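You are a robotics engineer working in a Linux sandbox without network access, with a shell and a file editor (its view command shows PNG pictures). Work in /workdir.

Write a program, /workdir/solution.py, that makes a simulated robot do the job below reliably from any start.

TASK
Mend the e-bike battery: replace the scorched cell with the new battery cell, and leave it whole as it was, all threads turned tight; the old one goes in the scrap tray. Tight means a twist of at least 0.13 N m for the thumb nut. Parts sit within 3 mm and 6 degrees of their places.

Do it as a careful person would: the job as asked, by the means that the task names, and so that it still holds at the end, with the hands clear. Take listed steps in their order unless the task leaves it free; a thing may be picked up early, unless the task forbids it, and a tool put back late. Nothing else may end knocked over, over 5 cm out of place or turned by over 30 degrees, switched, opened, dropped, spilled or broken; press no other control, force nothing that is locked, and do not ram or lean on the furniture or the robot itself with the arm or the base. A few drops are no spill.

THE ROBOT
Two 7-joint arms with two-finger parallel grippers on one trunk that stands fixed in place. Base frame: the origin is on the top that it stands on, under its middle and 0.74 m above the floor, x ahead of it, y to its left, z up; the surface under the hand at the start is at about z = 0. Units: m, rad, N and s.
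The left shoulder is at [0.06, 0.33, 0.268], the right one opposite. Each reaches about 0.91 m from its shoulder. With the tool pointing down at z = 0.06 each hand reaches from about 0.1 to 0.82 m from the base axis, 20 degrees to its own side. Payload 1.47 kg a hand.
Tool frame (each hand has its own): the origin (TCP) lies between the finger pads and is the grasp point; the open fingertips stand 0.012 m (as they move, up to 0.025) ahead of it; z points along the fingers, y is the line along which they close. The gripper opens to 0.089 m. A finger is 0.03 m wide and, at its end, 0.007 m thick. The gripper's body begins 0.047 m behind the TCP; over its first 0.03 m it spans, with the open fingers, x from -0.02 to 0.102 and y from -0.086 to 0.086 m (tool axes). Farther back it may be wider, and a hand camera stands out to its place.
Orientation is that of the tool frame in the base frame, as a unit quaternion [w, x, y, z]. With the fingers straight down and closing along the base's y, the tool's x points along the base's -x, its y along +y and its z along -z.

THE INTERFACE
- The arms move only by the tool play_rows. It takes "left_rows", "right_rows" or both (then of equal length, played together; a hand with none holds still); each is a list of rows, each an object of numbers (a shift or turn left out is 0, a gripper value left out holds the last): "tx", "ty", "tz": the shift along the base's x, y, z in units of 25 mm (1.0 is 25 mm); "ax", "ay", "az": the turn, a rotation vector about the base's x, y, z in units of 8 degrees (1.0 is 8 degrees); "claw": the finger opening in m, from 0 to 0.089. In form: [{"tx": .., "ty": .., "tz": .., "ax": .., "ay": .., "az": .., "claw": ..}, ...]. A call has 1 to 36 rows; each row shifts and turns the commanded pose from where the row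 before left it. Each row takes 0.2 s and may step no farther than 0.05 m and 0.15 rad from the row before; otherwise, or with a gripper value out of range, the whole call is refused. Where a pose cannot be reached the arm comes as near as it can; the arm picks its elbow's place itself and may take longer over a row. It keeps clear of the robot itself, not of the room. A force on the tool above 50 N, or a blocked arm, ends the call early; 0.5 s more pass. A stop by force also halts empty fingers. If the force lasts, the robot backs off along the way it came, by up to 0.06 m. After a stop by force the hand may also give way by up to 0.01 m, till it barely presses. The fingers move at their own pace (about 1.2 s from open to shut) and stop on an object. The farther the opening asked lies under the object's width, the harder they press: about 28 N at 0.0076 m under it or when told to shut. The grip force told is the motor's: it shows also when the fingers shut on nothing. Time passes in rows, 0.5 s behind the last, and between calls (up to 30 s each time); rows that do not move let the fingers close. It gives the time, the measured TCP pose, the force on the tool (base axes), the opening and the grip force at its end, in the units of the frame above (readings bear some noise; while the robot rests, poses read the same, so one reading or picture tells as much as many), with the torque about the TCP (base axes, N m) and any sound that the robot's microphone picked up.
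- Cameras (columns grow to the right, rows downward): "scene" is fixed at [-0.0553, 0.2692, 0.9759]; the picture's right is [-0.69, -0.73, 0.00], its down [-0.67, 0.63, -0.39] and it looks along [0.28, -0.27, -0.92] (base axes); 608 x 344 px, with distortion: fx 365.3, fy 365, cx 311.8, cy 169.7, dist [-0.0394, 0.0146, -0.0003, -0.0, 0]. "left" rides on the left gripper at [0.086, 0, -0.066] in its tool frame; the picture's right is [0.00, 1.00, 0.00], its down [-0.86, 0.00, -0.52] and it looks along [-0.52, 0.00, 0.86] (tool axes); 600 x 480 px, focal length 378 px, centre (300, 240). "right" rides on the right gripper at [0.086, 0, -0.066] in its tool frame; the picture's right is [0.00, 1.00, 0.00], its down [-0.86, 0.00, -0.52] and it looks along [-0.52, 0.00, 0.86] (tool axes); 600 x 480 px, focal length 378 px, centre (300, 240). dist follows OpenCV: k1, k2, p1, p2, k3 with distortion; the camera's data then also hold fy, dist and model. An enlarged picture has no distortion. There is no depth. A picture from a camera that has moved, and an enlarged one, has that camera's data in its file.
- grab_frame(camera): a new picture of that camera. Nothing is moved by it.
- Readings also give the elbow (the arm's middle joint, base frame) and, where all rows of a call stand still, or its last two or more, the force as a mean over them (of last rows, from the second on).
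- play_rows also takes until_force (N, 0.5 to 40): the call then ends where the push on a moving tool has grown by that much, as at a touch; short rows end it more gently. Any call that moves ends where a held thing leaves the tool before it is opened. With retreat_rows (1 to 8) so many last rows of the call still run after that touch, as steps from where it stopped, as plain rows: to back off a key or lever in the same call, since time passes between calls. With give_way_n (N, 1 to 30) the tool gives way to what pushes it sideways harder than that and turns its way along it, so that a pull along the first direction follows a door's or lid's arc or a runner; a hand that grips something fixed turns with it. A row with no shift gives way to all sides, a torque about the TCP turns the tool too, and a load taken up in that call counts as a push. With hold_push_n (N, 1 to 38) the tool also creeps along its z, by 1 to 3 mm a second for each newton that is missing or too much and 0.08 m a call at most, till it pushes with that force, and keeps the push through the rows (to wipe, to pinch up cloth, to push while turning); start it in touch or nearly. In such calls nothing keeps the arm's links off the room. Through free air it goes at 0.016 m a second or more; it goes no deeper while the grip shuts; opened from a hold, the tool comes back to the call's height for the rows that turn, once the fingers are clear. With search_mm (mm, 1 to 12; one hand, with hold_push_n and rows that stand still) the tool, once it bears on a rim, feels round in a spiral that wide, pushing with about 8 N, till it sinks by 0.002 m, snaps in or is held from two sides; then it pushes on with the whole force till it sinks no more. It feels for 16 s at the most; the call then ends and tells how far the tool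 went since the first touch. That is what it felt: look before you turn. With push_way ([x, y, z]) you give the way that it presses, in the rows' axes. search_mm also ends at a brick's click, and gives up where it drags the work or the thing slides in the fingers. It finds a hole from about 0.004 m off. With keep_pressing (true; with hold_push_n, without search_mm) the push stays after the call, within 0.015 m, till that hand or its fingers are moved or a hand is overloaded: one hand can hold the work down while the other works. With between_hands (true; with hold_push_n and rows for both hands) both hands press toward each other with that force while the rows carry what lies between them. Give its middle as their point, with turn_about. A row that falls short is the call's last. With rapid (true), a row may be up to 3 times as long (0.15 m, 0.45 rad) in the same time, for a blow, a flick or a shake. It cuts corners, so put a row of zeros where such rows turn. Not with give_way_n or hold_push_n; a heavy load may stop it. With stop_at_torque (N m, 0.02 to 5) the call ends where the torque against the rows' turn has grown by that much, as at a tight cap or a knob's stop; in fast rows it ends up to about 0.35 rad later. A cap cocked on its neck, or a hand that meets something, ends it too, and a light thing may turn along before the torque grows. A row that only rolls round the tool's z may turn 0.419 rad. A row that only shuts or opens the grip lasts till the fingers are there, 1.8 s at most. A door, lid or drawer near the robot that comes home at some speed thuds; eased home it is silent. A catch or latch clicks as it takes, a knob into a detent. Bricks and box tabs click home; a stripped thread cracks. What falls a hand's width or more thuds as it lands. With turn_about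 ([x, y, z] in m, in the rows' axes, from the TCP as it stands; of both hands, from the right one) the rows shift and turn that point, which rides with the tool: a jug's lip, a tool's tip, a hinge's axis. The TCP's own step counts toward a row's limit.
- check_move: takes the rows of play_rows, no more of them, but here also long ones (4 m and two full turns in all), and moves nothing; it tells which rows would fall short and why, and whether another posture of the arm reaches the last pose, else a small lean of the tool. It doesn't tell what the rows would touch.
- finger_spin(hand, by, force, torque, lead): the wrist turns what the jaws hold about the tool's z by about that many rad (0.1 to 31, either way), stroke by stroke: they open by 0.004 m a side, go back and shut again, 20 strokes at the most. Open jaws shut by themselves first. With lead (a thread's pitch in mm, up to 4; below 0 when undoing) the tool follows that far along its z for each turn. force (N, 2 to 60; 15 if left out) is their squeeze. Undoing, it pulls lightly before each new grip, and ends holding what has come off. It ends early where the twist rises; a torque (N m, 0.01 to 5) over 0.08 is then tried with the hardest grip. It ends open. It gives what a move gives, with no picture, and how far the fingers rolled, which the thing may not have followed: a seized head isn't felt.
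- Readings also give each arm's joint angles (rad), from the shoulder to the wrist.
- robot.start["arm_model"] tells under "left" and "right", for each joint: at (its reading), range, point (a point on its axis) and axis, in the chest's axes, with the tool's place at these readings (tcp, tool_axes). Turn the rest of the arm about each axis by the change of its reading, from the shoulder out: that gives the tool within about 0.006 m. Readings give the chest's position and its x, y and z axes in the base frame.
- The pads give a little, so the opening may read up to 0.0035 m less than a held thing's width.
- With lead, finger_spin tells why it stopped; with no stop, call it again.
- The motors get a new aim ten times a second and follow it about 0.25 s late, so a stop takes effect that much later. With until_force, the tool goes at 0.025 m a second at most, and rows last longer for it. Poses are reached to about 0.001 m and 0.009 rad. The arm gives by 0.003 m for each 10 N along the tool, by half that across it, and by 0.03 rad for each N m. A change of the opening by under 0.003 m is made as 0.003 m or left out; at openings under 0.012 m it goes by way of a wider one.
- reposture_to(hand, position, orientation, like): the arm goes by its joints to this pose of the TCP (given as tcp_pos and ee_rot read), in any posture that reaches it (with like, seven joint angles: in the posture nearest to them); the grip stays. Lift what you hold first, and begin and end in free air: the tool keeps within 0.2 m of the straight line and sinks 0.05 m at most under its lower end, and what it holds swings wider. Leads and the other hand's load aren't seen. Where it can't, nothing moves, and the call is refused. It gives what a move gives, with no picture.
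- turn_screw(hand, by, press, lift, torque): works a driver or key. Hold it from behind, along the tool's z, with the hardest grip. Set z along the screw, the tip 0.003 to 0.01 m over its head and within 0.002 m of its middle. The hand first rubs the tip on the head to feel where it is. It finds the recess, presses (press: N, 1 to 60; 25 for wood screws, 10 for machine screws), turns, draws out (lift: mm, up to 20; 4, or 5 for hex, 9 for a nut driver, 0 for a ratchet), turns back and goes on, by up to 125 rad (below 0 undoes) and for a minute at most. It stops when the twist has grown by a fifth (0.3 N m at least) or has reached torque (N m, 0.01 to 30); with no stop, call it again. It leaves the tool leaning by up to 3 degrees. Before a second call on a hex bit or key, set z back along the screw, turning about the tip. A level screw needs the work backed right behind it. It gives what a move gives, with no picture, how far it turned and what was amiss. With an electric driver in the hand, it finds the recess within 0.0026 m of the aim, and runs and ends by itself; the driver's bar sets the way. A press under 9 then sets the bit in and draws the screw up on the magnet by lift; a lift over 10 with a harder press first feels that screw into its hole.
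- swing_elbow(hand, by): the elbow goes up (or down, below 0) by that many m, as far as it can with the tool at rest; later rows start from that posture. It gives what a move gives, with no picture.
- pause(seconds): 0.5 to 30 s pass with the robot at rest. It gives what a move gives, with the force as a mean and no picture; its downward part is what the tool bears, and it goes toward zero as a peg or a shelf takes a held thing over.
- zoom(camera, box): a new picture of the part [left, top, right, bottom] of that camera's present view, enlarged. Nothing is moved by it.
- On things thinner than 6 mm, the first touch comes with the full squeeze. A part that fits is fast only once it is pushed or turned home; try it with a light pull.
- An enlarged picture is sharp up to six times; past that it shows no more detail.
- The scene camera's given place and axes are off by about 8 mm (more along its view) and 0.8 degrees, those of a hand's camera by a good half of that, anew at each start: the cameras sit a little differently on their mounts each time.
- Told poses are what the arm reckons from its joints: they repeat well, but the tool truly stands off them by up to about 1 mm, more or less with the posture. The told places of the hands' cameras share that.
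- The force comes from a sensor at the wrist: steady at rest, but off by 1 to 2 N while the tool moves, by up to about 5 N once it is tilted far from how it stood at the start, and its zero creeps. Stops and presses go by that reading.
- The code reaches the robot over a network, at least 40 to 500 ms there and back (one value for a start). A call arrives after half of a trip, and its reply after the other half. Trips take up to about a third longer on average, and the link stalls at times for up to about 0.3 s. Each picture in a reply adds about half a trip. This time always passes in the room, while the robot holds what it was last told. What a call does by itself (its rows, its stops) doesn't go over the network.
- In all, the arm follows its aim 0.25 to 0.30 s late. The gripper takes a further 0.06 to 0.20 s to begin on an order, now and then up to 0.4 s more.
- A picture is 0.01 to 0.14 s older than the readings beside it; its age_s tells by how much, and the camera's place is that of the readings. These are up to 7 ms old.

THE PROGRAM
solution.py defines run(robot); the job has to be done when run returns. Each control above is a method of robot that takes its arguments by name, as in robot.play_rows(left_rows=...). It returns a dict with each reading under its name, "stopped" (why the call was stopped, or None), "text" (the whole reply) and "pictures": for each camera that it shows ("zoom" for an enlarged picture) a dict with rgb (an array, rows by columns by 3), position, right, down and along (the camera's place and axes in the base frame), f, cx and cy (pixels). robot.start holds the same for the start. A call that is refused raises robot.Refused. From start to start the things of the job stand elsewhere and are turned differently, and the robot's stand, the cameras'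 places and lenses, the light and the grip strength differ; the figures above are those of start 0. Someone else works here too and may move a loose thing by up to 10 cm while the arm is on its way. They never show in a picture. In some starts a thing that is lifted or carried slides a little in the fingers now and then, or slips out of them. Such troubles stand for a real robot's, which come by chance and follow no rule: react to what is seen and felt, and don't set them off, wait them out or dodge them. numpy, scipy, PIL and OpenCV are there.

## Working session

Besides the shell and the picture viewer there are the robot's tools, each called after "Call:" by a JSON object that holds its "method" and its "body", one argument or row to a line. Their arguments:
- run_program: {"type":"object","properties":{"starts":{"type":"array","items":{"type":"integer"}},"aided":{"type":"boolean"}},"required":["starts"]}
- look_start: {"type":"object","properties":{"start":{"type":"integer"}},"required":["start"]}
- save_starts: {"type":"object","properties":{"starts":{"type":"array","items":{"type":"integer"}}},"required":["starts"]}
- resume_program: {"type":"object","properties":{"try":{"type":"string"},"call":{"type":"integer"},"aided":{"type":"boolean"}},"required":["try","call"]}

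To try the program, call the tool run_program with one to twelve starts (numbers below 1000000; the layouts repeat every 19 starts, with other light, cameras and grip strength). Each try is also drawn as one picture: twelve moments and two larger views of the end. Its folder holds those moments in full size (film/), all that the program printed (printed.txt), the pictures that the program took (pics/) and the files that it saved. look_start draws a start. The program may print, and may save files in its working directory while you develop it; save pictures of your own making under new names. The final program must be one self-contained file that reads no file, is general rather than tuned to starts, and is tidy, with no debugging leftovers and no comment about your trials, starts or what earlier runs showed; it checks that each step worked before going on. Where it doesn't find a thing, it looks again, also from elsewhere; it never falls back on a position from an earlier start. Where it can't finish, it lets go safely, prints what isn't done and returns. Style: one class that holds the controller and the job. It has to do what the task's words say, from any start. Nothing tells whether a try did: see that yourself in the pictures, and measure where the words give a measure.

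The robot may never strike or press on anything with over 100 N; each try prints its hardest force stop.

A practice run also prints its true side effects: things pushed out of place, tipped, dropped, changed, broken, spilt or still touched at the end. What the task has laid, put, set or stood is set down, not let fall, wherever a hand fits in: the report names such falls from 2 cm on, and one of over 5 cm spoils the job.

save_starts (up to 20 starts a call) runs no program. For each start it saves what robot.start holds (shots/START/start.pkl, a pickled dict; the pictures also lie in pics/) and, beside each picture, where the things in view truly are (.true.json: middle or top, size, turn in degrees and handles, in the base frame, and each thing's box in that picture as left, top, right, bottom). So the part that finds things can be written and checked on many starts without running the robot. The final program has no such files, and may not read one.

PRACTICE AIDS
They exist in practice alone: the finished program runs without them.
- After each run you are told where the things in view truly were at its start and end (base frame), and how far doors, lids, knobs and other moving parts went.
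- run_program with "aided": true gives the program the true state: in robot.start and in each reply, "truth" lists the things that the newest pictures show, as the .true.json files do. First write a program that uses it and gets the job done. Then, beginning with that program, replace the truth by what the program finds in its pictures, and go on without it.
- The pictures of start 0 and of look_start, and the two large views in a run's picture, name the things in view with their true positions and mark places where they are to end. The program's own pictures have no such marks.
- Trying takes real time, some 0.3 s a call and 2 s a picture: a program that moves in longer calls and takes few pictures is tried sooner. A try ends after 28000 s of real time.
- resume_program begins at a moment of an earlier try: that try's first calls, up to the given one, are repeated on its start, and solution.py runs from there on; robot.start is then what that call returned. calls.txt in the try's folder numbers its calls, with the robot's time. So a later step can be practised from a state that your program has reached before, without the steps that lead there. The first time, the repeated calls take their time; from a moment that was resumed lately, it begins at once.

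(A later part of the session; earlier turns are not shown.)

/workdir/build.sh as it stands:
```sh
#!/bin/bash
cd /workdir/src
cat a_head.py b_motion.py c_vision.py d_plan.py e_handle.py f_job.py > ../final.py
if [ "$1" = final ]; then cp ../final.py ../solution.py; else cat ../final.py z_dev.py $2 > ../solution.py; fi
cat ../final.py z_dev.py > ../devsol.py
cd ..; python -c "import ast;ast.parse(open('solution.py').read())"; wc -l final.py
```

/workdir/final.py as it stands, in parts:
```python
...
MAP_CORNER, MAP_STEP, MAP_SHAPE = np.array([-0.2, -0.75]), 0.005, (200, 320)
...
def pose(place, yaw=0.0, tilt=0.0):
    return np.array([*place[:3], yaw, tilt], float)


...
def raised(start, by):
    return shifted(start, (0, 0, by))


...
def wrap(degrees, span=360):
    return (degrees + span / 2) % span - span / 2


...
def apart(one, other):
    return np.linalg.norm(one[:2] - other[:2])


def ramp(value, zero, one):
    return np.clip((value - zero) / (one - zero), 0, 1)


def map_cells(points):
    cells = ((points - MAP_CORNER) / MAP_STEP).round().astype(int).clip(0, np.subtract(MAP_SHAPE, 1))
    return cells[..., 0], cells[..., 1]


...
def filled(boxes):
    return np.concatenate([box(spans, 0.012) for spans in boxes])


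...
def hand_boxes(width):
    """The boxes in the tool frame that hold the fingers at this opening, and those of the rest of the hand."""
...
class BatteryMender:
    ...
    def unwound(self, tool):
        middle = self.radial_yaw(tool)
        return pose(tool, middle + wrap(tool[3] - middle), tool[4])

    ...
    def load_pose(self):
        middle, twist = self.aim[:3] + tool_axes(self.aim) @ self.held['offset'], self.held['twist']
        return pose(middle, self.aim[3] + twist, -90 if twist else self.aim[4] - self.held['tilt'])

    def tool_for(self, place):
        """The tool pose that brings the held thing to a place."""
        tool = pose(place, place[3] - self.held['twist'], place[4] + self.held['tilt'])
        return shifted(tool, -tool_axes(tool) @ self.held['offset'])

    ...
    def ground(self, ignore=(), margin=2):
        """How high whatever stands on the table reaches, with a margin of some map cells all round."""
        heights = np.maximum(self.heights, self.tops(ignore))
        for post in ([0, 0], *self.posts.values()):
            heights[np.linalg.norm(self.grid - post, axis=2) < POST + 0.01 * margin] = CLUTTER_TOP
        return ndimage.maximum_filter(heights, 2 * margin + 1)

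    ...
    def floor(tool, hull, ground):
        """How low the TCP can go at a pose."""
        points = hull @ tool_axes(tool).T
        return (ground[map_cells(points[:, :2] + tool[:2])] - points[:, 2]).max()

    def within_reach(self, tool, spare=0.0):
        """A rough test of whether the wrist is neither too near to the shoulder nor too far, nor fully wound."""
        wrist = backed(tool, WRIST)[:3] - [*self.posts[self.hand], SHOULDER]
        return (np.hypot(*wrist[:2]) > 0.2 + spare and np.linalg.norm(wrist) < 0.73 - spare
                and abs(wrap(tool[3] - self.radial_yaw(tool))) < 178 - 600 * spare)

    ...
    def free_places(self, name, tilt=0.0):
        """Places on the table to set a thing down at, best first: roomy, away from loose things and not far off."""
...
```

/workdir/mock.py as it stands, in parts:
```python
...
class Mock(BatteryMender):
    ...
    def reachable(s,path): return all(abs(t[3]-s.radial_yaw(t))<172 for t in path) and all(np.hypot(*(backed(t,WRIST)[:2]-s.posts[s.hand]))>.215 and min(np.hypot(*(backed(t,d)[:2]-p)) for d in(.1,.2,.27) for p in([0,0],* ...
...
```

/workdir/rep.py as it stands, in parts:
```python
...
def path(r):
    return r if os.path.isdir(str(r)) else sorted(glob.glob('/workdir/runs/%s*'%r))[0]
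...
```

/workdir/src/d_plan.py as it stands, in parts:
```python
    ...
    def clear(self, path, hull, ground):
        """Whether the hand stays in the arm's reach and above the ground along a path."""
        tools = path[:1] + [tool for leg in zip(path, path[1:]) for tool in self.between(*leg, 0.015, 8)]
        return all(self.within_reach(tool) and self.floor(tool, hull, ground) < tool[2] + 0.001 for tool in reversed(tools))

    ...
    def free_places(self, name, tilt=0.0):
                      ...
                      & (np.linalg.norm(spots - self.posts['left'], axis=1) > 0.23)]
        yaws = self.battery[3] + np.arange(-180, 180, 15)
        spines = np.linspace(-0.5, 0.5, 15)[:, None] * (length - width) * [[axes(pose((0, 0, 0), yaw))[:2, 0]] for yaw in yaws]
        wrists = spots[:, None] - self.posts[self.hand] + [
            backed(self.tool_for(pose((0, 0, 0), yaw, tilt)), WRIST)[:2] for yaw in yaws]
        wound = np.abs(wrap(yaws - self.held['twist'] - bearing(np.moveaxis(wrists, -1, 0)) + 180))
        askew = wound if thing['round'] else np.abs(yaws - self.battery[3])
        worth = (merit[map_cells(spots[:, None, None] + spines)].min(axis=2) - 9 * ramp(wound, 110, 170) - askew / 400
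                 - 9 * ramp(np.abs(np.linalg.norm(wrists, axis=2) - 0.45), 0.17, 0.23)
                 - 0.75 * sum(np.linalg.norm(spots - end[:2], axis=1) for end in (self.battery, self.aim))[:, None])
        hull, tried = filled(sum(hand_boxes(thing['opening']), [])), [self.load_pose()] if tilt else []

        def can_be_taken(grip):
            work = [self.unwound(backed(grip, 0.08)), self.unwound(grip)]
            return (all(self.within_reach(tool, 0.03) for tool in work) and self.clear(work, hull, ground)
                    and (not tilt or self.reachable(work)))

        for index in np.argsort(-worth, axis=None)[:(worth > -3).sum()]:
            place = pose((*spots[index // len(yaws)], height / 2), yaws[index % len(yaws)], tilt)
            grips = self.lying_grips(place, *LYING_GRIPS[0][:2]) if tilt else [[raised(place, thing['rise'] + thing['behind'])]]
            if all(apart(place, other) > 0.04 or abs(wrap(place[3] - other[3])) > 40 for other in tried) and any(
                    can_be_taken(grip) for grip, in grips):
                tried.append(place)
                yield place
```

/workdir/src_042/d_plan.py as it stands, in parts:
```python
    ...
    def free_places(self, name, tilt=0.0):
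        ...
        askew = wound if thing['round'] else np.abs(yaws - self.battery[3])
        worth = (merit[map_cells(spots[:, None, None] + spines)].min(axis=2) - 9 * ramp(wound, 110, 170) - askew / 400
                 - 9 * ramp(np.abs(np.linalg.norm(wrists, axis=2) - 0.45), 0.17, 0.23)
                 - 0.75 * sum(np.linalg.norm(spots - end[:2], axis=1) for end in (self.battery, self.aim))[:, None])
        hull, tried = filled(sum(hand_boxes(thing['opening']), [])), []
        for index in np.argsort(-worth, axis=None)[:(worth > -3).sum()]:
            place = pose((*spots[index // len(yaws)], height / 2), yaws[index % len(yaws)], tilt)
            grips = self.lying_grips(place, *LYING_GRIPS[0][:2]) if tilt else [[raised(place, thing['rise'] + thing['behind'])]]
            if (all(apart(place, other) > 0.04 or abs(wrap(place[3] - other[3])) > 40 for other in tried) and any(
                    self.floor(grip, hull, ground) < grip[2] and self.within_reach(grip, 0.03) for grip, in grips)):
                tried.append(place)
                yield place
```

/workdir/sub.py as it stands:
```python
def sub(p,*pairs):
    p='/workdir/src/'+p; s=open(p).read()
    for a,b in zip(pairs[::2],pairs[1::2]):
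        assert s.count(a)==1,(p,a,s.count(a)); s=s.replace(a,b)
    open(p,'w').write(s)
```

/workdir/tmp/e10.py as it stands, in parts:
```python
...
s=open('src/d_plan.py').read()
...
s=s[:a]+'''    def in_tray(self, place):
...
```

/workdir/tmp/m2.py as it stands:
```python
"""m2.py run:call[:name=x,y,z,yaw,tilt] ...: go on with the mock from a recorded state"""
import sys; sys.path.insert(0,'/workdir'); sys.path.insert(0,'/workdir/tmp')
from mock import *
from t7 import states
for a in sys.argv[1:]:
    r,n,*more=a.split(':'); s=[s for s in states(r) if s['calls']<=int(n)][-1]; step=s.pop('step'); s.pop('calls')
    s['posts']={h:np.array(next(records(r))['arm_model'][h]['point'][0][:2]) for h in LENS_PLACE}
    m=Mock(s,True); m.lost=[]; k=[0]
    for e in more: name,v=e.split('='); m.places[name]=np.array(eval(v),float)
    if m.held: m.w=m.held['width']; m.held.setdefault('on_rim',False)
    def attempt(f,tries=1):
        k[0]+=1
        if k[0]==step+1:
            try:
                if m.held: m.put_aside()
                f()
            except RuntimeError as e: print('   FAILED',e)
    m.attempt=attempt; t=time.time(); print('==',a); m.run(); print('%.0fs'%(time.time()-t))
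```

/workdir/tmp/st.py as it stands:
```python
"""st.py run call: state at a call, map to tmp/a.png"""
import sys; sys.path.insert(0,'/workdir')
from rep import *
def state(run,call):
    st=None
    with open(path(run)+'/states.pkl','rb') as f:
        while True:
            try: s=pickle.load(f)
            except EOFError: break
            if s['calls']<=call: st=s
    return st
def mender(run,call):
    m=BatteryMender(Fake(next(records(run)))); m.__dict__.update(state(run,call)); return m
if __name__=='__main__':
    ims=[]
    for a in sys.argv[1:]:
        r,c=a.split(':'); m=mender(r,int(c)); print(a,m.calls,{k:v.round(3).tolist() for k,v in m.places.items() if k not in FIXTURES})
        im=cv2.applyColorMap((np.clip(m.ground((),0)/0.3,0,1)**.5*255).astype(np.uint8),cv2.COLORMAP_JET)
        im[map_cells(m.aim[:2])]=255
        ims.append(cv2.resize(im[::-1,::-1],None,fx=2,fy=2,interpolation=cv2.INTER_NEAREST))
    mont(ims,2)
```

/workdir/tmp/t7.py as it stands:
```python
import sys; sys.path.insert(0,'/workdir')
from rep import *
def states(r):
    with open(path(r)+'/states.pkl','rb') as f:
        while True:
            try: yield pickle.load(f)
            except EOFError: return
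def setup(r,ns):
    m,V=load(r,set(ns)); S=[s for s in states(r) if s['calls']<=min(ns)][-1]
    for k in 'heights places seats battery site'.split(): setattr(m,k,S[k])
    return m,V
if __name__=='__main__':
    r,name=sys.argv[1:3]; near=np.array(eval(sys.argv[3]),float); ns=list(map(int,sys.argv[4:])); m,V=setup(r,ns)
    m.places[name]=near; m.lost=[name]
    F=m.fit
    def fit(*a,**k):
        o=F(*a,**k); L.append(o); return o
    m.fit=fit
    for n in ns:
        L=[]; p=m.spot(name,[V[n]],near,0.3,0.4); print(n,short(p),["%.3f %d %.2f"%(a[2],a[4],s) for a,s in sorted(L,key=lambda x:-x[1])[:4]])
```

```bash
cd /workdir; ./build.sh; time python tmp/m2.py '042_start220:344:new cell=.282,.028,.0105,-154,-90' 2>&1 | tail -40 | cut -c1-220; nproc
```

```text
1431 final.py
== 042_start220:344:new cell=.282,.028,.0105,-154,-90
take new cell r [0.282, 0.028, 0.033, 26.0, 15.0]
    put new cell [0.52, -0.35, 0.033, -165.007, 15.0]
take new cell r [0.501, -0.355, 0.034, -345.007, -35.0]
    put new cell [0.525, -0.351, 0.034, -105.007, -35.0]
take new cell r [0.525, -0.351, 0.034, -105.007, -35.0]
    put new cell [0.515, -0.361, 0.034, -105.007, -35.0]
take new cell r [0.515, -0.361, 0.034, -105.007, -35.0]
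    put new cell [0.55, -0.36, 0.034, -90.007, -35.0]
   FAILED the new cell cannot be brought to its place
The battery is mended.
9s
2
real	0m9.952s
user	0m9.813s
sys	0m0.182s
```

```bash
cd /workdir; cat > tmp/d1.py <<'E'
import sys; sys.path.insert(0,'/workdir'); sys.path.insert(0,'/workdir/tmp')
import mock
from mock import *
oa=Mock.put_aside
def pa(s):
    print('put_aside held',s.held)
    pl=list(itertools.islice(s.free_places(s.held['name'],0),80)); print(len(pl))
    hull=s.hull(s.held['opening']); g=s.ground((),0)
    for p in pl[:6]:
        t=s.unwound(s.tool_for(p)); print(p.round(3),t.round(3),s.within_reach(t),s.floor(t,hull,g).round(4), s.reachable([t]))
    oa(s)
Mock.put_aside=pa
sys.argv=['','042_start220:344:new cell=.282,.028,.0105,-154,-90']
exec(open('/workdir/tmp/m2.py').read())
E
python tmp/d1.py 2>&1 | cut -c1-250
```

```text
== 042_start220:344:new cell=.282,.028,.0105,-154,-90
take new cell r [0.282, 0.028, 0.033, 26.0, 15.0]
put_aside held {'name': 'new cell', 'offset': array([-0.0058,  0.    ,  0.0218]), 'twist': 0, 'tilt': np.float64(-75.0), 'opening': 0.032, 'width': 0.021, 'on_rim': False}
72
[   0.32    -0.19     0.035 -165.007    0.   ] [   0.342   -0.184    0.035 -165.007  -75.   ] True 0.2967 True
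[   0.32    -0.19     0.035 -105.007    0.   ] [   0.326   -0.168    0.035 -105.007  -75.   ] True 0.2843 True
[   0.32    -0.19     0.035 -210.007    0.   ] [   0.34    -0.201    0.035 -210.007  -75.   ] True 0.1813 True
[  0.32   -0.19    0.035 -60.007   0.   ] [  0.309  -0.17    0.035 -60.007 -75.   ] True 0.0978 True
[   0.32    -0.19     0.035 -255.007    0.   ] [   0.326   -0.212    0.035 -255.007  -75.   ] True 0.2688 True
[   0.5     -0.34     0.035 -255.007    0.   ] [   0.506   -0.362    0.035 -255.007  -75.   ] True 1.0098 True
    put new cell [0.52, -0.35, 0.033, -165.007, 15.0]
take new cell r [0.501, -0.355, 0.034, -345.007, -35.0]
put_aside held {'name': 'new cell', 'offset': array([-0.0029, -0.    ,  0.0308]), 'twist': 0, 'tilt': np.float64(55.0), 'opening': 0.032, 'width': 0.021, 'on_rim': False}
48
[   0.52    -0.35     0.035 -150.007    0.   ] [   0.5     -0.362    0.055 -150.007   55.   ] True 0.2454 True
[   0.52    -0.35     0.035 -225.007    0.   ] [   0.503   -0.333    0.055 -225.007   55.   ] True 0.0899 True
[   0.48    -0.36     0.035 -225.007    0.   ] [   0.463   -0.343    0.055 -225.007   55.   ] True 0.0899 True
[   0.51    -0.39     0.035 -150.007    0.   ] [   0.49    -0.402    0.055 -150.007   55.   ] True 0.2879 True
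[   0.48    -0.36     0.035 -135.007    0.   ] [   0.463   -0.377    0.055 -135.007   55.   ] True 0.8935 True
[   0.55    -0.38     0.035 -120.007    0.   ] [   0.538   -0.4      0.055 -120.007   55.   ] True 0.9908 True
    put new cell [0.525, -0.351, 0.034, -105.007, -35.0]
take new cell r [0.525, -0.351, 0.034, -105.007, -35.0]
put_aside held {'name': 'new cell', 'offset': array([-0.0029,  0.    ,  0.0308]), 'twist': 0, 'tilt': np.float64(55.0), 'opening': 0.032, 'width': 0.021, 'on_rim': False}
48
[   0.52    -0.35     0.035 -150.007    0.   ] [   0.5     -0.362    0.055 -150.007   55.   ] True 0.2454 True
[   0.52    -0.35     0.035 -225.007    0.   ] [   0.503   -0.333    0.055 -225.007   55.   ] True 0.0899 True
[   0.51    -0.39     0.035 -150.007    0.   ] [   0.49    -0.402    0.055 -150.007   55.   ] True 0.2879 True
[   0.55    -0.38     0.035 -120.007    0.   ] [   0.538   -0.4      0.055 -120.007   55.   ] True 0.9908 True
[   0.52    -0.35     0.035 -105.007    0.   ] [   0.514   -0.373    0.055 -105.007   55.   ] True 0.921 True
[   0.48    -0.36     0.035 -225.007    0.   ] [   0.463   -0.343    0.055 -225.007   55.   ] True 0.0899 True
    put new cell [0.515, -0.361, 0.034, -105.007, -35.0]
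take new cell r [0.515, -0.361, 0.034, -105.007, -35.0]
put_aside held {'name': 'new cell', 'offset': array([-0.0029,  0.    ,  0.0308]), 'twist': 0, 'tilt': np.float64(55.0), 'opening': 0.032, 'width': 0.021, 'on_rim': False}
48
[   0.52    -0.35     0.035 -150.007    0.   ] [   0.5     -0.362    0.055 -150.007   55.   ] True 0.2454 True
[   0.52    -0.35     0.035 -225.007    0.   ] [   0.503   -0.333    0.055 -225.007   55.   ] True 0.0899 True
[   0.51    -0.39     0.035 -150.007    0.   ] [   0.49    -0.402    0.055 -150.007   55.   ] True 0.2879 True
[   0.55    -0.38     0.035 -120.007    0.   ] [   0.538   -0.4      0.055 -120.007   55.   ] True 0.9908 True
[   0.52    -0.35     0.035 -105.007    0.   ] [   0.514   -0.373    0.055 -105.007   55.   ] True 0.921 True
[   0.48    -0.36     0.035 -225.007    0.   ] [   0.463   -0.343    0.055 -225.007   55.   ] True 0.0899 True
    put new cell [0.55, -0.36, 0.034, -90.007, -35.0]
   FAILED the new cell cannot be brought to its place
The battery is mended.
15s
```

```bash
cd /workdir; python tmp/st.py 042_start220:344 | cut -c1-200
```

```text
042_start220:344 343 {'tray': [0.105, -0.153, 0.013, -126.4, 0.0], 'cover': [0.351, -0.29, 0.046, -151.176, 0.0], 'first nut': [0.27, 0.191, 0.006, -180.0, 0.0], 'second nut': [0.249, 0.113, 0.006, -1
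```

View /workdir/tmp/a.png

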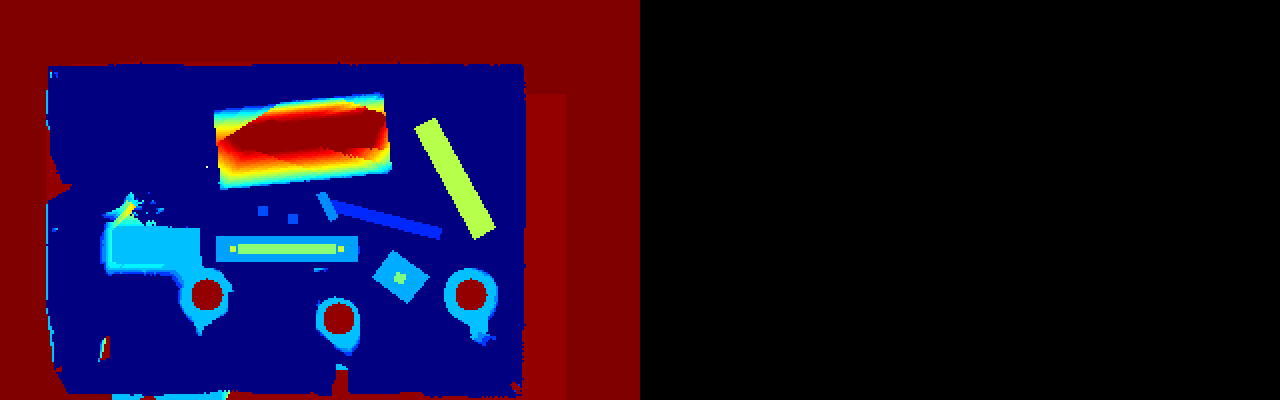

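```bash
cd /workdir; cat > tmp/d1.py <<'E'
import sys; sys.path.insert(0,'/workdir'); sys.path.insert(0,'/workdir/tmp')
import mock
from mock import *
oa=Mock.put_aside
def pa(s):
    print('put_aside held',s.held)
    if s.held['tilt']>50:
        hull=s.hull(s.held['opening']); g=s.ground((),1); g2=s.ground()
        room=ndimage.distance_transform_edt(g2==0)*MAP_STEP
        out={}
        for x in np.arange(0.1,0.6,0.02):
            for y in np.arange(-0.5,0.5,0.02):
                if room[map_cells(np.array([x,y]))]<0.015: continue
                for yaw in range(-360,0,15):
                    t=s.unwound(s.tool_for(pose((x,y,.035),yaw)))
                    if s.within_reach(t) and s.floor(t,hull,g)<t[2]+.001 and s.reachable([t]): out.setdefault((round(x,2),round(y,2),round(float(room[map_cells(np.array([x,y]))]),3)),[]).append(int(t[3]))
        for k,v in out.items(): print(tuple(map(float,k)),round(apart(np.array(k),s.posts['right']),2),v)
        sys.exit()
    oa(s)
Mock.put_aside=pa
sys.argv=['','042_start220:344:new cell=.282,.028,.0105,-154,-90']
exec(open('/workdir/tmp/m2.py').read())
E
python tmp/d1.py 2>&1 | cut -c1-150 | awk 'NR%3==0' | head -90
```

```text
put_aside held {'name': 'new cell', 'offset': array([-0.0058,  0.    ,  0.0218]), 'twist': 0, 'tilt': np.float64(-75.0), 'opening': 0.032, 'width': 0.
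put_aside held {'name': 'new cell', 'offset': array([-0.0029, -0.    ,  0.0308]), 'twist': 0, 'tilt': np.float64(55.0), 'opening': 0.032, 'width': 0.0
(0.1, 0.14, 0.035) 0.47 [-210, -195, -180]
(0.1, 0.2, 0.035) 0.53 [-180, -165, -150]
(0.12, -0.04, 0.015) 0.3 [-45]
(0.12, 0.14, 0.015) 0.47 [-210, -195, -180]
(0.12, 0.2, 0.015) 0.53 [-180, -165]
(0.14, -0.24, 0.022) 0.12 [0, 14]
(0.16, -0.28, 0.032) 0.11 [-300, -285, -270]
(0.16, -0.22, 0.027) 0.15 [0, 15]
(0.18, -0.3, 0.029) 0.12 [-300, -285, -270, -255]
(0.18, -0.2, 0.02) 0.18 [0, -285]
(0.18, -0.08, 0.02) 0.28 [-60, -45, -30]
(0.2, -0.14, 0.015) 0.24 [-60, -45, -30, -14]
(0.2, -0.08, 0.022) 0.29 [-60, -45, -30]
(0.24, 0.02, 0.016) 0.39 [-75, -60]
(0.24, 0.08, 0.015) 0.45 [-75, -60]
(0.24, 0.28, 0.025) 0.64 [-74]
(0.26, -0.26, 0.021) 0.21 [-285, -270, -255, -240, -225]
(0.26, 0.08, 0.015) 0.46 [-270, -90, -75]
(0.26, 0.28, 0.045) 0.64 [-90]
(0.26, 0.34, 0.025) 0.7 [-89]
(0.26, 0.4, 0.022) 0.76 [-90, -75]
(0.28, -0.22, 0.03) 0.25 [-270, -255, -240, -225, -210]
(0.28, -0.16, 0.015) 0.28 [-270, -255, -240]
(0.28, 0.24, 0.03) 0.61 [-105, -90]
(0.28, 0.3, 0.035) 0.67 [-104]
(0.28, 0.36, 0.041) 0.72 [-104]
(0.3, -0.24, 0.025) 0.26 [-270, -255, -240, -225]
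(0.3, -0.18, 0.04) 0.28 [-270, -255, -240, -225]
(0.3, -0.12, 0.025) 0.32 [-270, -255]
(0.3, 0.06, 0.016) 0.46 [-255, -240, -105]
(0.3, 0.12, 0.03) 0.51 [-240, -120, -105]
(0.3, 0.26, 0.018) 0.64 [-120]
(0.3, 0.32, 0.021) 0.69 [-120]
(0.3, 0.4, 0.034) 0.77 [-135, -119, -104]
(0.32, -0.22, 0.034) 0.28 [-255, -240, -225, -210]
(0.32, -0.16, 0.046) 0.31 [-255, -240, -225, -195]
(0.32, -0.1, 0.035) 0.35 [-240, -180]
(0.32, -0.04, 0.025) 0.39 [-240, -225, -165]
(0.32, 0.06, 0.016) 0.47 [-240, -225, -135, -120]
(0.32, 0.38, 0.061) 0.76 [-135]
(0.32, 0.44, 0.021) 0.81 [-120, -105]
(0.34, -0.4, 0.047) 0.29 [-345]
(0.34, -0.18, 0.047) 0.32 [-240, -225, -210, -195]
(0.34, -0.12, 0.015) 0.35 [-240, -225, -210, -195]
(0.34, 0.4, 0.063) 0.78 [-135]
(0.34, 0.46, 0.016) 0.84 [-135, -119, -105]
(0.36, -0.42, 0.04) 0.31 [-330]
(0.36, -0.18, 0.04) 0.34 [-225, -210, -195]
(0.36, 0.42, 0.057) 0.81 [-135]
(0.36, 0.48, 0.035) 0.86 [-135, -120, -105]
(0.38, -0.4, 0.06) 0.33 [-330]
(0.38, 0.4, 0.085) 0.8 [-150]
(0.38, 0.46, 0.055) 0.85 [-135, -120]
(0.4, -0.42, 0.04) 0.35 [-315]
(0.4, 0.44, 0.079) 0.84 [-150, -135]
(0.42, -0.44, 0.02) 0.38 [-315, -300]
(0.42, 0.38, 0.065) 0.8 [-180]
(0.42, 0.44, 0.098) 0.85 [-165, -150, -135]
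(0.44, -0.44, 0.02) 0.4 [-300, -285]
(0.44, 0.4, 0.085) 0.82 [-165]
(0.44, 0.46, 0.115) 0.88 [-150, -135]
(0.46, -0.42, 0.04) 0.41 [-300, -285]
(0.46, 0.4, 0.081) 0.83 [-165]
(0.46, 0.46, 0.135) 0.89 [-150, -135]
(0.48, -0.42, 0.04) 0.43 [-285]
(0.48, 0.44, 0.12) 0.88 [-150]
(0.5, -0.44, 0.02) 0.45 [-285, -270, -255, -240, -225]
(0.5, 0.4, 0.08) 0.85 [-165]
(0.5, 0.46, 0.13) 0.9 [-150]
(0.52, -0.42, 0.04) 0.47 [-285, -270, -210]
(0.52, -0.36, 0.097) 0.46 [-180]
(0.52, 0.44, 0.11) 0.9 [-150]
(0.54, -0.42, 0.035) 0.49 [-270, -255, -240, -225, -210]
(0.54, -0.36, 0.086) 0.48 [-180]
(0.56, -0.44, 0.015) 0.51 [-270, -255, -240]
(0.56, -0.38, 0.065) 0.5 [-270, -195, -180]
(0.56, -0.32, 0.065) 0.5 [-165]
(0.58, -0.42, 0.035) 0.53 [-255, -240, -225, -210]
(0.58, -0.36, 0.046) 0.52 [-195, -180]
```

```bash
cd /workdir; cat > tmp/e16.py <<'E'
from sub import sub
sub('d_plan.py',
"- 9 * ramp(np.abs(np.linalg.norm(wrists, axis=2) - 0.45), 0.17, 0.23)", "- 4 * ramp(np.abs(np.linalg.norm(wrists, axis=2) - 0.45), 0.17, 0.24)",
"""        hull, tried = filled(sum(hand_boxes(thing['opening']), [])), [self.load_pose()] if tilt else []
""", """        hull, laden = filled(sum(hand_boxes(thing['opening']), [])), self.hull(self.held['opening'])
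        tried = [self.load_pose()] if tilt else []
""",
"(worth > -3).sum()", "(worth > -5).sum()",
"""            if all(apart(place, other) > 0.04 or abs(wrap(place[3] - other[3])) > 40 for other in tried) and any(
                    can_be_taken(grip) for grip, in grips):
""", """            if (all(apart(place, other) > 0.04 or abs(wrap(place[3] - other[3])) > 40 for other in tried)
                    and (name != self.held['name'] or self.clear([raised(self.tool_for(place), 0.01)], laden, ground))
                    and any(can_be_taken(grip) for grip, in grips)):
""")
E
PYTHONPATH=. python tmp/e16.py; ./build.sh;  time python tmp/m2.py '042_start220:344:new cell=.282,.028,.0105,-154,-90' 2>&1 | tail -40 | cut -c1-220; cat tmp/q5.py
```

```text
1433 final.py
== 042_start220:344:new cell=.282,.028,.0105,-154,-90
take new cell r [0.282, 0.028, 0.033, 26.0, 15.0]
    put new cell [0.52, -0.35, 0.033, -165.007, 15.0]
take new cell r [0.501, -0.355, 0.034, -345.007, -35.0]
    put new cell [0.318, -0.2, 0.055, -240.007, 55.0]
take new cell r [0.33, -0.22, 0.07, -217.834, 0.0]
    put new cell [0.175, 0.141, 0.078, -90.007, 0.0]
The battery is mended.
3s
import sys; sys.path.insert(0,'/workdir')
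from mock import *
import collections
rng=np.random.default_rng(1); ims=[]
class Halt(Exception): pass
for k in map(int,sys.argv[2:]):
    m=Mock(state(RUNS[k])); m.survey=lambda:None
    def halt(): raise Halt()
    m.fit_new_cell=halt
    try: m.run()
    except Halt: del m.fit_new_cell, m.survey
    a=m.places.pop('new cell'); g=m.ground((),0); res=[]; im=hmap(m); C=collections.Counter()
    while len(res)<24:
        p=pose((*(a[:2]+(m.battery[:2]-a[:2])*rng.uniform(0,1.1)+rng.normal(0,.07,2)),.0105),rng.uniform(-180,180),-90)
        if g[m.footprint('new cell',p)].max()>0.005: continue
        n=copy.copy(m); n.places=dict(m.places,**{'new cell':p}); n.seats=dict(m.seats); n.events=[]; n.trail=[]
        e=n.attempt(n.fit_new_cell); res.append(e); takes=[ev for ev in n.events if ev[0]=='take']
        C[str(e) if e else len(takes)]+=1
        c=lambda q:tuple(((np.array(MAP_SHAPE)-(q[:2]-MAP_CORNER)/MAP_STEP)*3)[::-1].astype(int).tolist())
        d=axes(p)[:,2]*.03; cv2.line(im,c(p[:3]-d),c(p[:3]+d),(255,0,255) if e else (255,255,255),4)
    print(k,dict(C)); ims.append(im[100:600,100:800])
mont(ims,3,.75,'/workdir/tmp/%s.png'%sys.argv[1])
real	0m3.588s
user	0m3.573s
sys	0m0.165s
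```

```bash
cd /workdir; (python mock.py q 0 1 2 3 4 5 6 7 8 > tmp/m1.txt 2>&1 & python mock.py q 9 10 11 12 13 14 15 16 17 18 > tmp/m2.txt 2>&1; wait); cat tmp/m1.txt tmp/m2.txt | paste - - | cut -c1-200
```

```text
layout 0 The battery is mended.	    [('r', [0.008, 0.227, 0.068, -234.359, -30.0]), ('r', [0.45, -0.4, 0.07, -145.176, 0.0])] 5s
layout 1 The battery is mended.	    [('r', [0.414, 0.31, 0.07, -223.739, -15.0])] 3s
layout 2 The battery is mended.	    [('r', [0.121, -0.036, 0.07, -131.652, 0.0])] 3s
layout 3 The battery is mended.	    [('r', [0.137, 0.145, 0.07, -54.182, 0.0])] 3s
layout 4 The battery is mended.	    [('r', [0.398, 0.371, 0.07, 34.106, -15.0])] 3s
layout 5 The battery is mended.	    [('r', [0.366, 0.054, 0.07, -83.502, 0.0])] 2s
layout 6 The battery is mended.	    [('l', [0.08, 0.439, 0.068, 22.176, 30.0]), ('r', [0.29, -0.07, 0.07, -86.496, 0.0])] 5s
layout 7 The battery is mended.	    [('r', [0.065, 0.16, 0.07, -45.55, 0.0])] 3s
layout 8 The battery is mended.	    [('r', [0.439, 0.304, 0.07, -1.068, -15.0])] 6s
layout 9 The battery is mended.	    [('r', [0.159, 0.296, 0.066, -37.957, 45.0]), ('r', [0.11, 0.1, 0.07, -51.633, 0.0])] 8s
layout 10 The battery is mended.	    [('r', [0.211, 0.027, 0.07, -67.877, 0.0])] 4s
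layout 11 The battery is mended.	    [('r', [0.049, 0.226, 0.066, -57.861, 45.0]), ('r', [0.27, 0.23, 0.07, -35.556, 0.0])] 9s
layout 12 The battery is mended.	    [('r', [0.035, 0.228, 0.066, -56.557, 45.0]), ('r', [0.31, -0.03, 0.07, -54.806, 0.0])] 7s
layout 13 The battery is mended.	    [('l', [0.05, 0.44, 0.068, -207.279, 30.0]), ('r', [0.34, -0.07, 0.07, -92.121, 0.0])] 5s
layout 14 The battery is mended.	    [('r', [0.154, 0.225, 0.07, -84.602, 0.0])] 2s
layout 15 The battery is mended.	    [('r', [0.329, 0.15, 0.07, -119.294, 0.0])] 4s
layout 16 The battery is mended.	    [('r', [0.179, 0.046, 0.07, -62.554, 0.0])] 3s
layout 17 The battery is mended.	    [('r', [0.186, 0.028, 0.07, -64.381, 0.0])] 3s
layout 18 The battery is mended.	    [('r', [0.233, 0.197, 0.07, -93.127, 0.0])] 2s
```

```bash
cd /workdir; sed -i 's/^INJECT = .*/INJECT = 0.0/' src/z_dev.py; ./build.sh; cp -r src src_043
```

```text
1433 final.py
```

Call:
{"method": "run_program", "body": {
  "starts": [228,229,232,234,235,236,237,239,240,241,230,231],
  "aided": true
}}

```text
start 228: the program ran to its end; ended at 670 s after 306 calls; force stops 0; side effects: none; picture: runs/043_start228/film.png
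truly, at the start (base frame, m): battery cell middle [0.003, 0.233, 0.035], turned -59.0 degrees; battery cover middle [0.225, 0.08, 0.06], turned -90.0 degrees; pack scrap top [0.175, -0.213, 0.004], turned -69.0 degrees; battery leaflet middle [0.472, 0.137, 0.133], turned -101.0 degrees; scrap tray middle [0.175, -0.213, 0.013], turned -69.0 degrees; cell block middle [0.225, 0.41, 0.011], turned -90.0 degrees
truly, at the end (base frame, m): battery cell middle [0.003, 0.233, 0.035], turned -59.0 degrees; battery cover middle [0.225, 0.08, 0.06], turned -90.0 degrees; pack scrap top [0.175, -0.213, 0.004], turned -69.0 degrees; scrap tray middle [0.175, -0.213, 0.013], turned -69.0 degrees
Stopped because the cover does not stay in sight. Not done: take the cover off; take the first nut off; take the second nut off; take the bar off; find the scorched cell; put the scorched cell in the scrap tray; fit the new cell; put the bar back on; put the second nut back on; put the first nut back on; put the cover back on

start 229: the program ran to its end; ended at 445 s after 243 calls; force stops 0; side effects: none; picture: runs/043_start229/film.png
truly, at the start (base frame, m): battery cell middle [0.413, 0.312, 0.035], turned 170.0 degrees; battery cover middle [0.275, 0.03, 0.06], turned -90.0 degrees; pack scrap top [0.148, -0.179, 0.004], turned -97.0 degrees; battery leaflet middle [0.585, 0.021, 0.133], turned -100.0 degrees; scrap tray middle [0.148, -0.179, 0.013], turned -97.0 degrees
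truly, at the end (base frame, m): 
Stopped because the fingers missed the bar. Not done: take the bar off; find the scorched cell; put the scorched cell in the scrap tray; fit the new cell; put the bar back on; put the second nut back on; put the first nut back on; put the cover back on

start 232: the program ran to its end; ended at 430 s after 275 calls; force stops 0; side effects: none; picture: runs/043_start232/film.png
truly, at the start (base frame, m): battery cell middle [0.4, 0.372, 0.035], turned 24.0 degrees; battery cover middle [0.225, 0.18, 0.06], turned -90.0 degrees; pack scrap top [0.341, -0.077, 0.004], turned -94.0 degrees; battery leaflet middle [0.507, 0.091, 0.133], turned -92.0 degrees; scrap tray middle [0.341, -0.077, 0.013], turned -94.0 degrees; cell block middle [0.225, 0.51, 0.011], turned -90.0 degrees
truly, at the end (base frame, m): battery cell middle [0.4, 0.372, 0.035], turned 24.0 degrees; battery cover middle [0.225, 0.18, 0.06], turned -90.0 degrees; pack scrap top [0.341, -0.077, 0.004], turned -94.0 degrees
Stopped because the cover does not stay in sight. Not done: take the cover off; take the first nut off; take the second nut off; take the bar off; find the scorched cell; put the scorched cell in the scrap tray; fit the new cell; put the bar back on; put the second nut back on; put the first nut back on; put the cover back on

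start 234: the program ran to its end; ended at 384 s after 210 calls; force stops 0; side effects: none; picture: runs/043_start234/film.png
truly, at the start (base frame, m): battery cell middle [0.073, 0.436, 0.035], turned -61.0 degrees; battery cover middle [0.225, 0.18, 0.06], turned -90.0 degrees; battery leaflet middle [0.509, 0.139, 0.133], turned -107.0 degrees; cell block middle [0.225, 0.51, 0.011], turned -90.0 degrees
truly, at the end (base frame, m): 
CRASH    self.set_battery(self.seats['cover'])
                     ~~~~~~~~~~^^^^^^^^^
KeyError: 'cover'

start 235: the program ran to its end; ended at 488 s after 280 calls; force stops 0; side effects: none; picture: runs/043_start235/film.png
truly, at the start (base frame, m): battery cell middle [0.066, 0.16, 0.035], turned 60.0 degrees; battery cover middle [0.175, 0.13, 0.06], turned -90.0 degrees; pack scrap top [0.142, -0.151, 0.004], turned -112.0 degrees; battery leaflet middle [0.405, 0.244, 0.133], turned -73.0 degrees; scrap tray middle [0.142, -0.151, 0.013], turned -112.0 degrees; cell block middle [0.175, 0.46, 0.011], turned -90.0 degrees
truly, at the end (base frame, m): 
Stopped because the fingers missed the bar. Not done: take the bar off; find the scorched cell; put the scorched cell in the scrap tray; fit the new cell; put the bar back on; put the second nut back on; put the first nut back on; put the cover back on

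start 236: the program ran to its end; ended at 449 s after 243 calls; force stops 0; side effects: none; picture: runs/043_start236/film.png
truly, at the start (base frame, m): battery cell middle [0.443, 0.303, 0.035], turned 10.0 degrees; battery cover middle [0.275, 0.08, 0.06], turned -90.0 degrees; pack scrap top [0.257, -0.248, 0.004], turned -81.0 degrees; battery leaflet middle [0.483, 0.001, 0.133], turned -92.0 degrees; scrap tray middle [0.257, -0.248, 0.013], turned -81.0 degrees; cell block middle [0.275, 0.41, 0.011], turned -90.0 degrees
truly, at the end (base frame, m): 
Stopped because the fingers missed the bar. Not done: take the bar off; find the scorched cell; put the scorched cell in the scrap tray; fit the new cell; put the bar back on; put the second nut back on; put the first nut back on; put the cover back on

start 237: the program ran to its end; ended at 182 s after 103 calls; force stops 0; side effects: none; picture: runs/043_start237/film.png
truly, at the start (base frame, m): battery cell middle [0.149, 0.305, 0.035], turned 153.0 degrees; battery cover middle [0.275, 0.13, 0.06], turned -90.0 degrees; pack scrap top [0.143, -0.111, 0.004], turned -57.0 degrees; cell block middle [0.275, 0.46, 0.011], turned -90.0 degrees; battery leaflet middle [0.485, 0.001, 0.133], turned -70.0 degrees
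truly, at the end (base frame, m): 
CRASH    self.set_battery(self.seats['cover'])
                     ~~~~~~~~~~^^^^^^^^^
KeyError: 'cover'

start 239: the program ran to its end; ended at 503 s after 283 calls; force stops 0; side effects: none; picture: runs/043_start239/film.png
truly, at the start (base frame, m): battery cell middle [0.032, 0.243, 0.035], turned 152.0 degrees; battery cover middle [0.175, 0.13, 0.06], turned -90.0 degrees; pack scrap top [0.105, -0.154, 0.004], turned -126.0 degrees; battery leaflet middle [0.441, 0.09, 0.133], turned -84.0 degrees; cell block middle [0.175, 0.46, 0.011], turned -90.0 degrees
truly, at the end (base frame, m): 
Stopped because the fingers missed the bar. Not done: take the bar off; find the scorched cell; put the scorched cell in the scrap tray; fit the new cell; put the bar back on; put the second nut back on; put the first nut back on; put the cover back on

start 240: the program ran to its end; ended at 693 s after 403 calls; force stops 0; side effects: none; picture: runs/043_start240/film.png
truly, at the start (base frame, m): battery cell middle [0.026, 0.244, 0.035], turned 63.0 degrees; battery cover middle [0.225, 0.13, 0.06], turned -90.0 degrees; pack scrap top [0.147, -0.187, 0.004], turned -54.0 degrees; battery leaflet middle [0.508, 0.011, 0.133], turned -101.0 degrees; cell block middle [0.225, 0.46, 0.011], turned -90.0 degrees
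truly, at the end (base frame, m): battery cell middle [0.026, 0.244, 0.035], turned 63.0 degrees; battery cover middle [0.225, 0.13, 0.06], turned -90.0 degrees; pack scrap top [0.147, -0.187, 0.004], turned -54.0 degrees
Stopped because the cover does not stay in sight. Not done: take the cover off; take the first nut off; take the second nut off; take the bar off; find the scorched cell; put the scorched cell in the scrap tray; fit the new cell; put the bar back on; put the second nut back on; put the first nut back on; put the cover back on

start 241: the program ran to its end; ended at 498 s after 286 calls; force stops 0; side effects: none; picture: runs/043_start241/film.png
truly, at the start (base frame, m): battery cover middle [0.225, 0.18, 0.06], turned -90.0 degrees; pack scrap top [0.209, -0.077, 0.004], turned -110.0 degrees; battery leaflet middle [0.485, 0.249, 0.133], turned -82.0 degrees; scrap tray middle [0.209, -0.077, 0.013], turned -110.0 degrees
truly, at the end (base frame, m): 
Stopped because the fingers missed the bar. Not done: take the bar off; find the scorched cell; put the scorched cell in the scrap tray; fit the new cell; put the bar back on; put the second nut back on; put the first nut back on; put the cover back on

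start 230: the program ran to its end; ended at 513 s after 247 calls; force stops 0; side effects: none; picture: runs/043_start230/film.png
truly, at the start (base frame, m): battery cell middle [0.12, -0.036, 0.035], turned -123.0 degrees; battery cover middle [0.275, 0.03, 0.06], turned -90.0 degrees; pack scrap top [0.164, -0.206, 0.004], turned -72.0 degrees; battery leaflet middle [0.512, -0.03, 0.133], turned -79.0 degrees; scrap tray middle [0.164, -0.206, 0.013], turned -72.0 degrees; cell block middle [0.275, 0.36, 0.011], turned -90.0 degrees
truly, at the end (base frame, m): 
Stopped because the fingers missed the bar. Not done: take the bar off; find the scorched cell; put the scorched cell in the scrap tray; fit the new cell; put the bar back on; put the second nut back on; put the first nut back on; put the cover back on

start 231: the program ran to its end; ended at 530 s after 241 calls; force stops 0; side effects: none; picture: runs/043_start231/film.png
truly, at the start (base frame, m): battery cell middle [0.136, 0.144, 0.035], turned -12.0 degrees; battery cover middle [0.275, 0.13, 0.06], turned -90.0 degrees; pack scrap top [0.337, -0.177, 0.004], turned -66.0 degrees; battery leaflet middle [0.462, 0.264, 0.133], turned -89.0 degrees; scrap tray middle [0.337, -0.177, 0.013], turned -66.0 degrees; cell block middle [0.275, 0.46, 0.011], turned -90.0 degrees
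truly, at the end (base frame, m): battery cell middle [0.136, 0.144, 0.035], turned -12.0 degrees; battery cell middle [0.275, 0.022, 0.043], turned -90.0 degrees; contact rail middle [0.275, 0.13, 0.083], turned -90.0 degrees; thumb nut middle [0.159, -0.009, 0.007], turned 1.0 degrees; thumb nut middle [0.402, -0.038, 0.007], turned -21.0 degrees; battery cover middle [0.51, -0.208, 0.046], turned -91.0 degrees; pack scrap top [0.337, -0.177, 0.004], turned -66.0 degrees; scrap tray middle [0.337, -0.177, 0.013], turned -66.0 degrees
Stopped because the fingers missed the bar. Not done: take the bar off; find the scorched cell; put the scorched cell in the scrap tray; fit the new cell; put the bar back on; put the second nut back on; put the first nut back on; put the cover back on
```

```bash
cd /workdir; cat lg.sh; grep -n -m1 'take_off bar' runs/043_start229/log.txt; awk '/take_off bar/{f=1} f' runs/043_start229/log.txt | head -30 | cut -c1-260
```

```text
#!/bin/bash
# lg.sh run from to [width]: log without plain moves; runs of check lines are folded
f=$(ls -d /workdir/runs/$1 | head -1)/log.txt
awk -v n=${2:-34} -v m=${3:-99999} '($1>=n && $1<=m) || !($1 ~ /^[0-9]+$/)' $f | grep -v ' play .*J \[[-0-9.,]*\] $' | grep -v '> approach\|> work_with\|  repo \|TRUTH battery cell\|< fit \|comes_off = False\|> let_go\|> find\|< put = True\|< pick = True\|< seat =' | sed 's/  */ /g; s/\[ /[/g; s/ \]/]/g; s/ (right hand)//; s/the force on the tool changed by as much.*/touch/; s/the torque grew by.*/torque/; s/ hand would fall short: row [0-9, ]*(/ /' | awk '/check:/{c++; if(c==1) print; next} {if(c>1) print "   ..." c " checks"; c=0; print} END{if(c>1) print "   ..." c " checks"}' | cut -c1-${4:-200}
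216: 140  324.2 > take_off bar
 140  324.2 > take_off bar
 140  324.2  > fetch bar
 140  324.2   > work_with right
 140  324.2   > pick bar ~ 0.045
 141  325.5    play 1  aim [  0.1596  0.0199  0.1087 -104.8858  0.0553] at [0.1598, 0.02, 0.1086] w 0.0452 g 0.0 F [-0.2, 0.0, 0.0] J [1.0,-0.2,0.3,2.6,0.1,0.7,-0.1] 
 141  325.5    > approach ~ [base, row, first stud, second stud, bar]
 143  328.4     play 11  aim [ 0.2754 -0.079  0.2155 -90.1807  0.  ] at [0.2756, -0.0792, 0.2156] w 0.0452 g 0.1 F [0.2, 0.2, 0.1] J [0.9,-0.5,0.0,2.5,0.0,1.1,-0.7] 
 143  328.4    < approach = [[ 0.2754 -0.079  0.2155 -90.1807  0.  ], [ 0.2757  0.031  0.2155 -90.1807  0.  ], [ 0.2757  0.031  0.1055 -90.1807  0.  ], [ 0.2757  0.031  0.1275 -90.1807  0.  ], [ 0.2757  0.031  0.1275 -90.1807  0.  ]] 
 143  328.4    > find bar
 144  328.4     TRUTH thumb nut [0.159, 0.02, 0.007] 7.0 0
 144  328.4      < fit bar [<view 144>] [ 0.2717  0.027  0.0823 -88.    0.  ] = [[ 0.2752  0.0301  0.0914 -90.0844  3.4364], 0.971] 
 144  328.4      < fit bar [<view 144>] [ 0.2752  0.0301  0.0914 -90.0844  3.4364] = [[ 0.2752  0.0301  0.0914 -90.0844  3.4367], 0.971] 
 144  328.4     < spot bar [<view 144>] [ 0.2757  0.031  0.0823 -90.1807  0.  ] 0.14 = [ 0.2752  0.0301  0.0914 -90.0844  3.4364] 
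 144  328.4     > work_with right
 144  328.4    > approach ~ [base, row, first stud, second stud, bar]
 146  330.9     play 5  aim [ 0.275  -0.0799  0.2246 -90.0844  0.  ] at [0.2754, -0.0791, 0.225] w 0.0452 g 0.1 F [0.2, 0.9, 0.0] J [0.9,-0.5,0.0,2.5,0.0,1.1,-0.7] 
 146  330.9    < approach = [[ 0.275  -0.0799  0.2246 -90.0844  0.  ], [ 0.2752  0.0301  0.2246 -90.0844  0.  ], [ 0.2752  0.0301  0.1146 -90.0844  0.  ], [ 0.2752  0.0301  0.1366 -90.0844  0.  ], [ 0.2752  0.0301  0.1366 -90.0844  0.  ]] 
 146  330.9    > find bar
 147  330.9      < fit bar [<view 147>] [ 0.2792 0.0301 0.0914 88.   3.4364] = [[ 0.275  0.0302 0.0926 90.0015 -3.8347], 0.9793] 
 147  330.9      < fit bar [<view 147>] [ 0.275  0.0302 0.0926 90.0015 -3.8347] = [[ 0.275  0.0302 0.0926 90.0015 -3.835 ], 0.9793] 
 147  330.9     < spot bar [<view 147>] [ 0.2752  0.0301  0.0914 -90.0844  3.4364] 0.14 = [ 0.275  0.0302 0.0926 90.0015 -3.8347] (0.7s)
 147  330.9     > work_with right
 147  330.9    > approach ~ [base, row, first stud, second stud, bar]
 149  338.6     play 30  aim [  0.275   0.1402  0.2258 -269.9985  0.  ] at [0.2759, 0.1391, 0.2243] w 0.0452 g 0.0 F [0.1, 0.3, -0.2] J [0.7,0.2,0.4,1.9,-0.1,1.1,2.8] 
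 149  338.6    < approach = [[  0.275   0.1402  0.2258 -269.9985  0.  ], [  0.275   0.0302  0.2258 -269.9985  0.  ], [  0.275   0.0302  0.1158 -269.9985  0.  ], [  0.275   0.0302  0.1378 -269.9985  0.  ], [  0.275   0.0302  0.1378 -269.9985  0.  ]] 
 149  338.6    > find bar
 150  338.6     TRUTH thumb nut [0.14, 0.11, 0.007] 31.0 0
 150  338.6      < fit bar [<view 150>] [ 0.279  0.0262 0.0926 92.   -3.8347] = [[ 0.2762 0.0287 0.0906 90.3017 2.8202], 0.9793] 
 150  338.6      < fit bar [<view 150>] [ 0.2762 0.0287 0.0906 90.3017 2.8202] = [[ 0.2762 0.0287 0.0906 90.3018 2.8223], 0.9793] 
 150  338.6     < spot bar [<view 150>] [ 0.275  0.0302 0.0926 90.0015 -3.8347] 0.14 = [ 0.2762 0.0287 0.0906 90.3017 2.8202] (0.7s)
```

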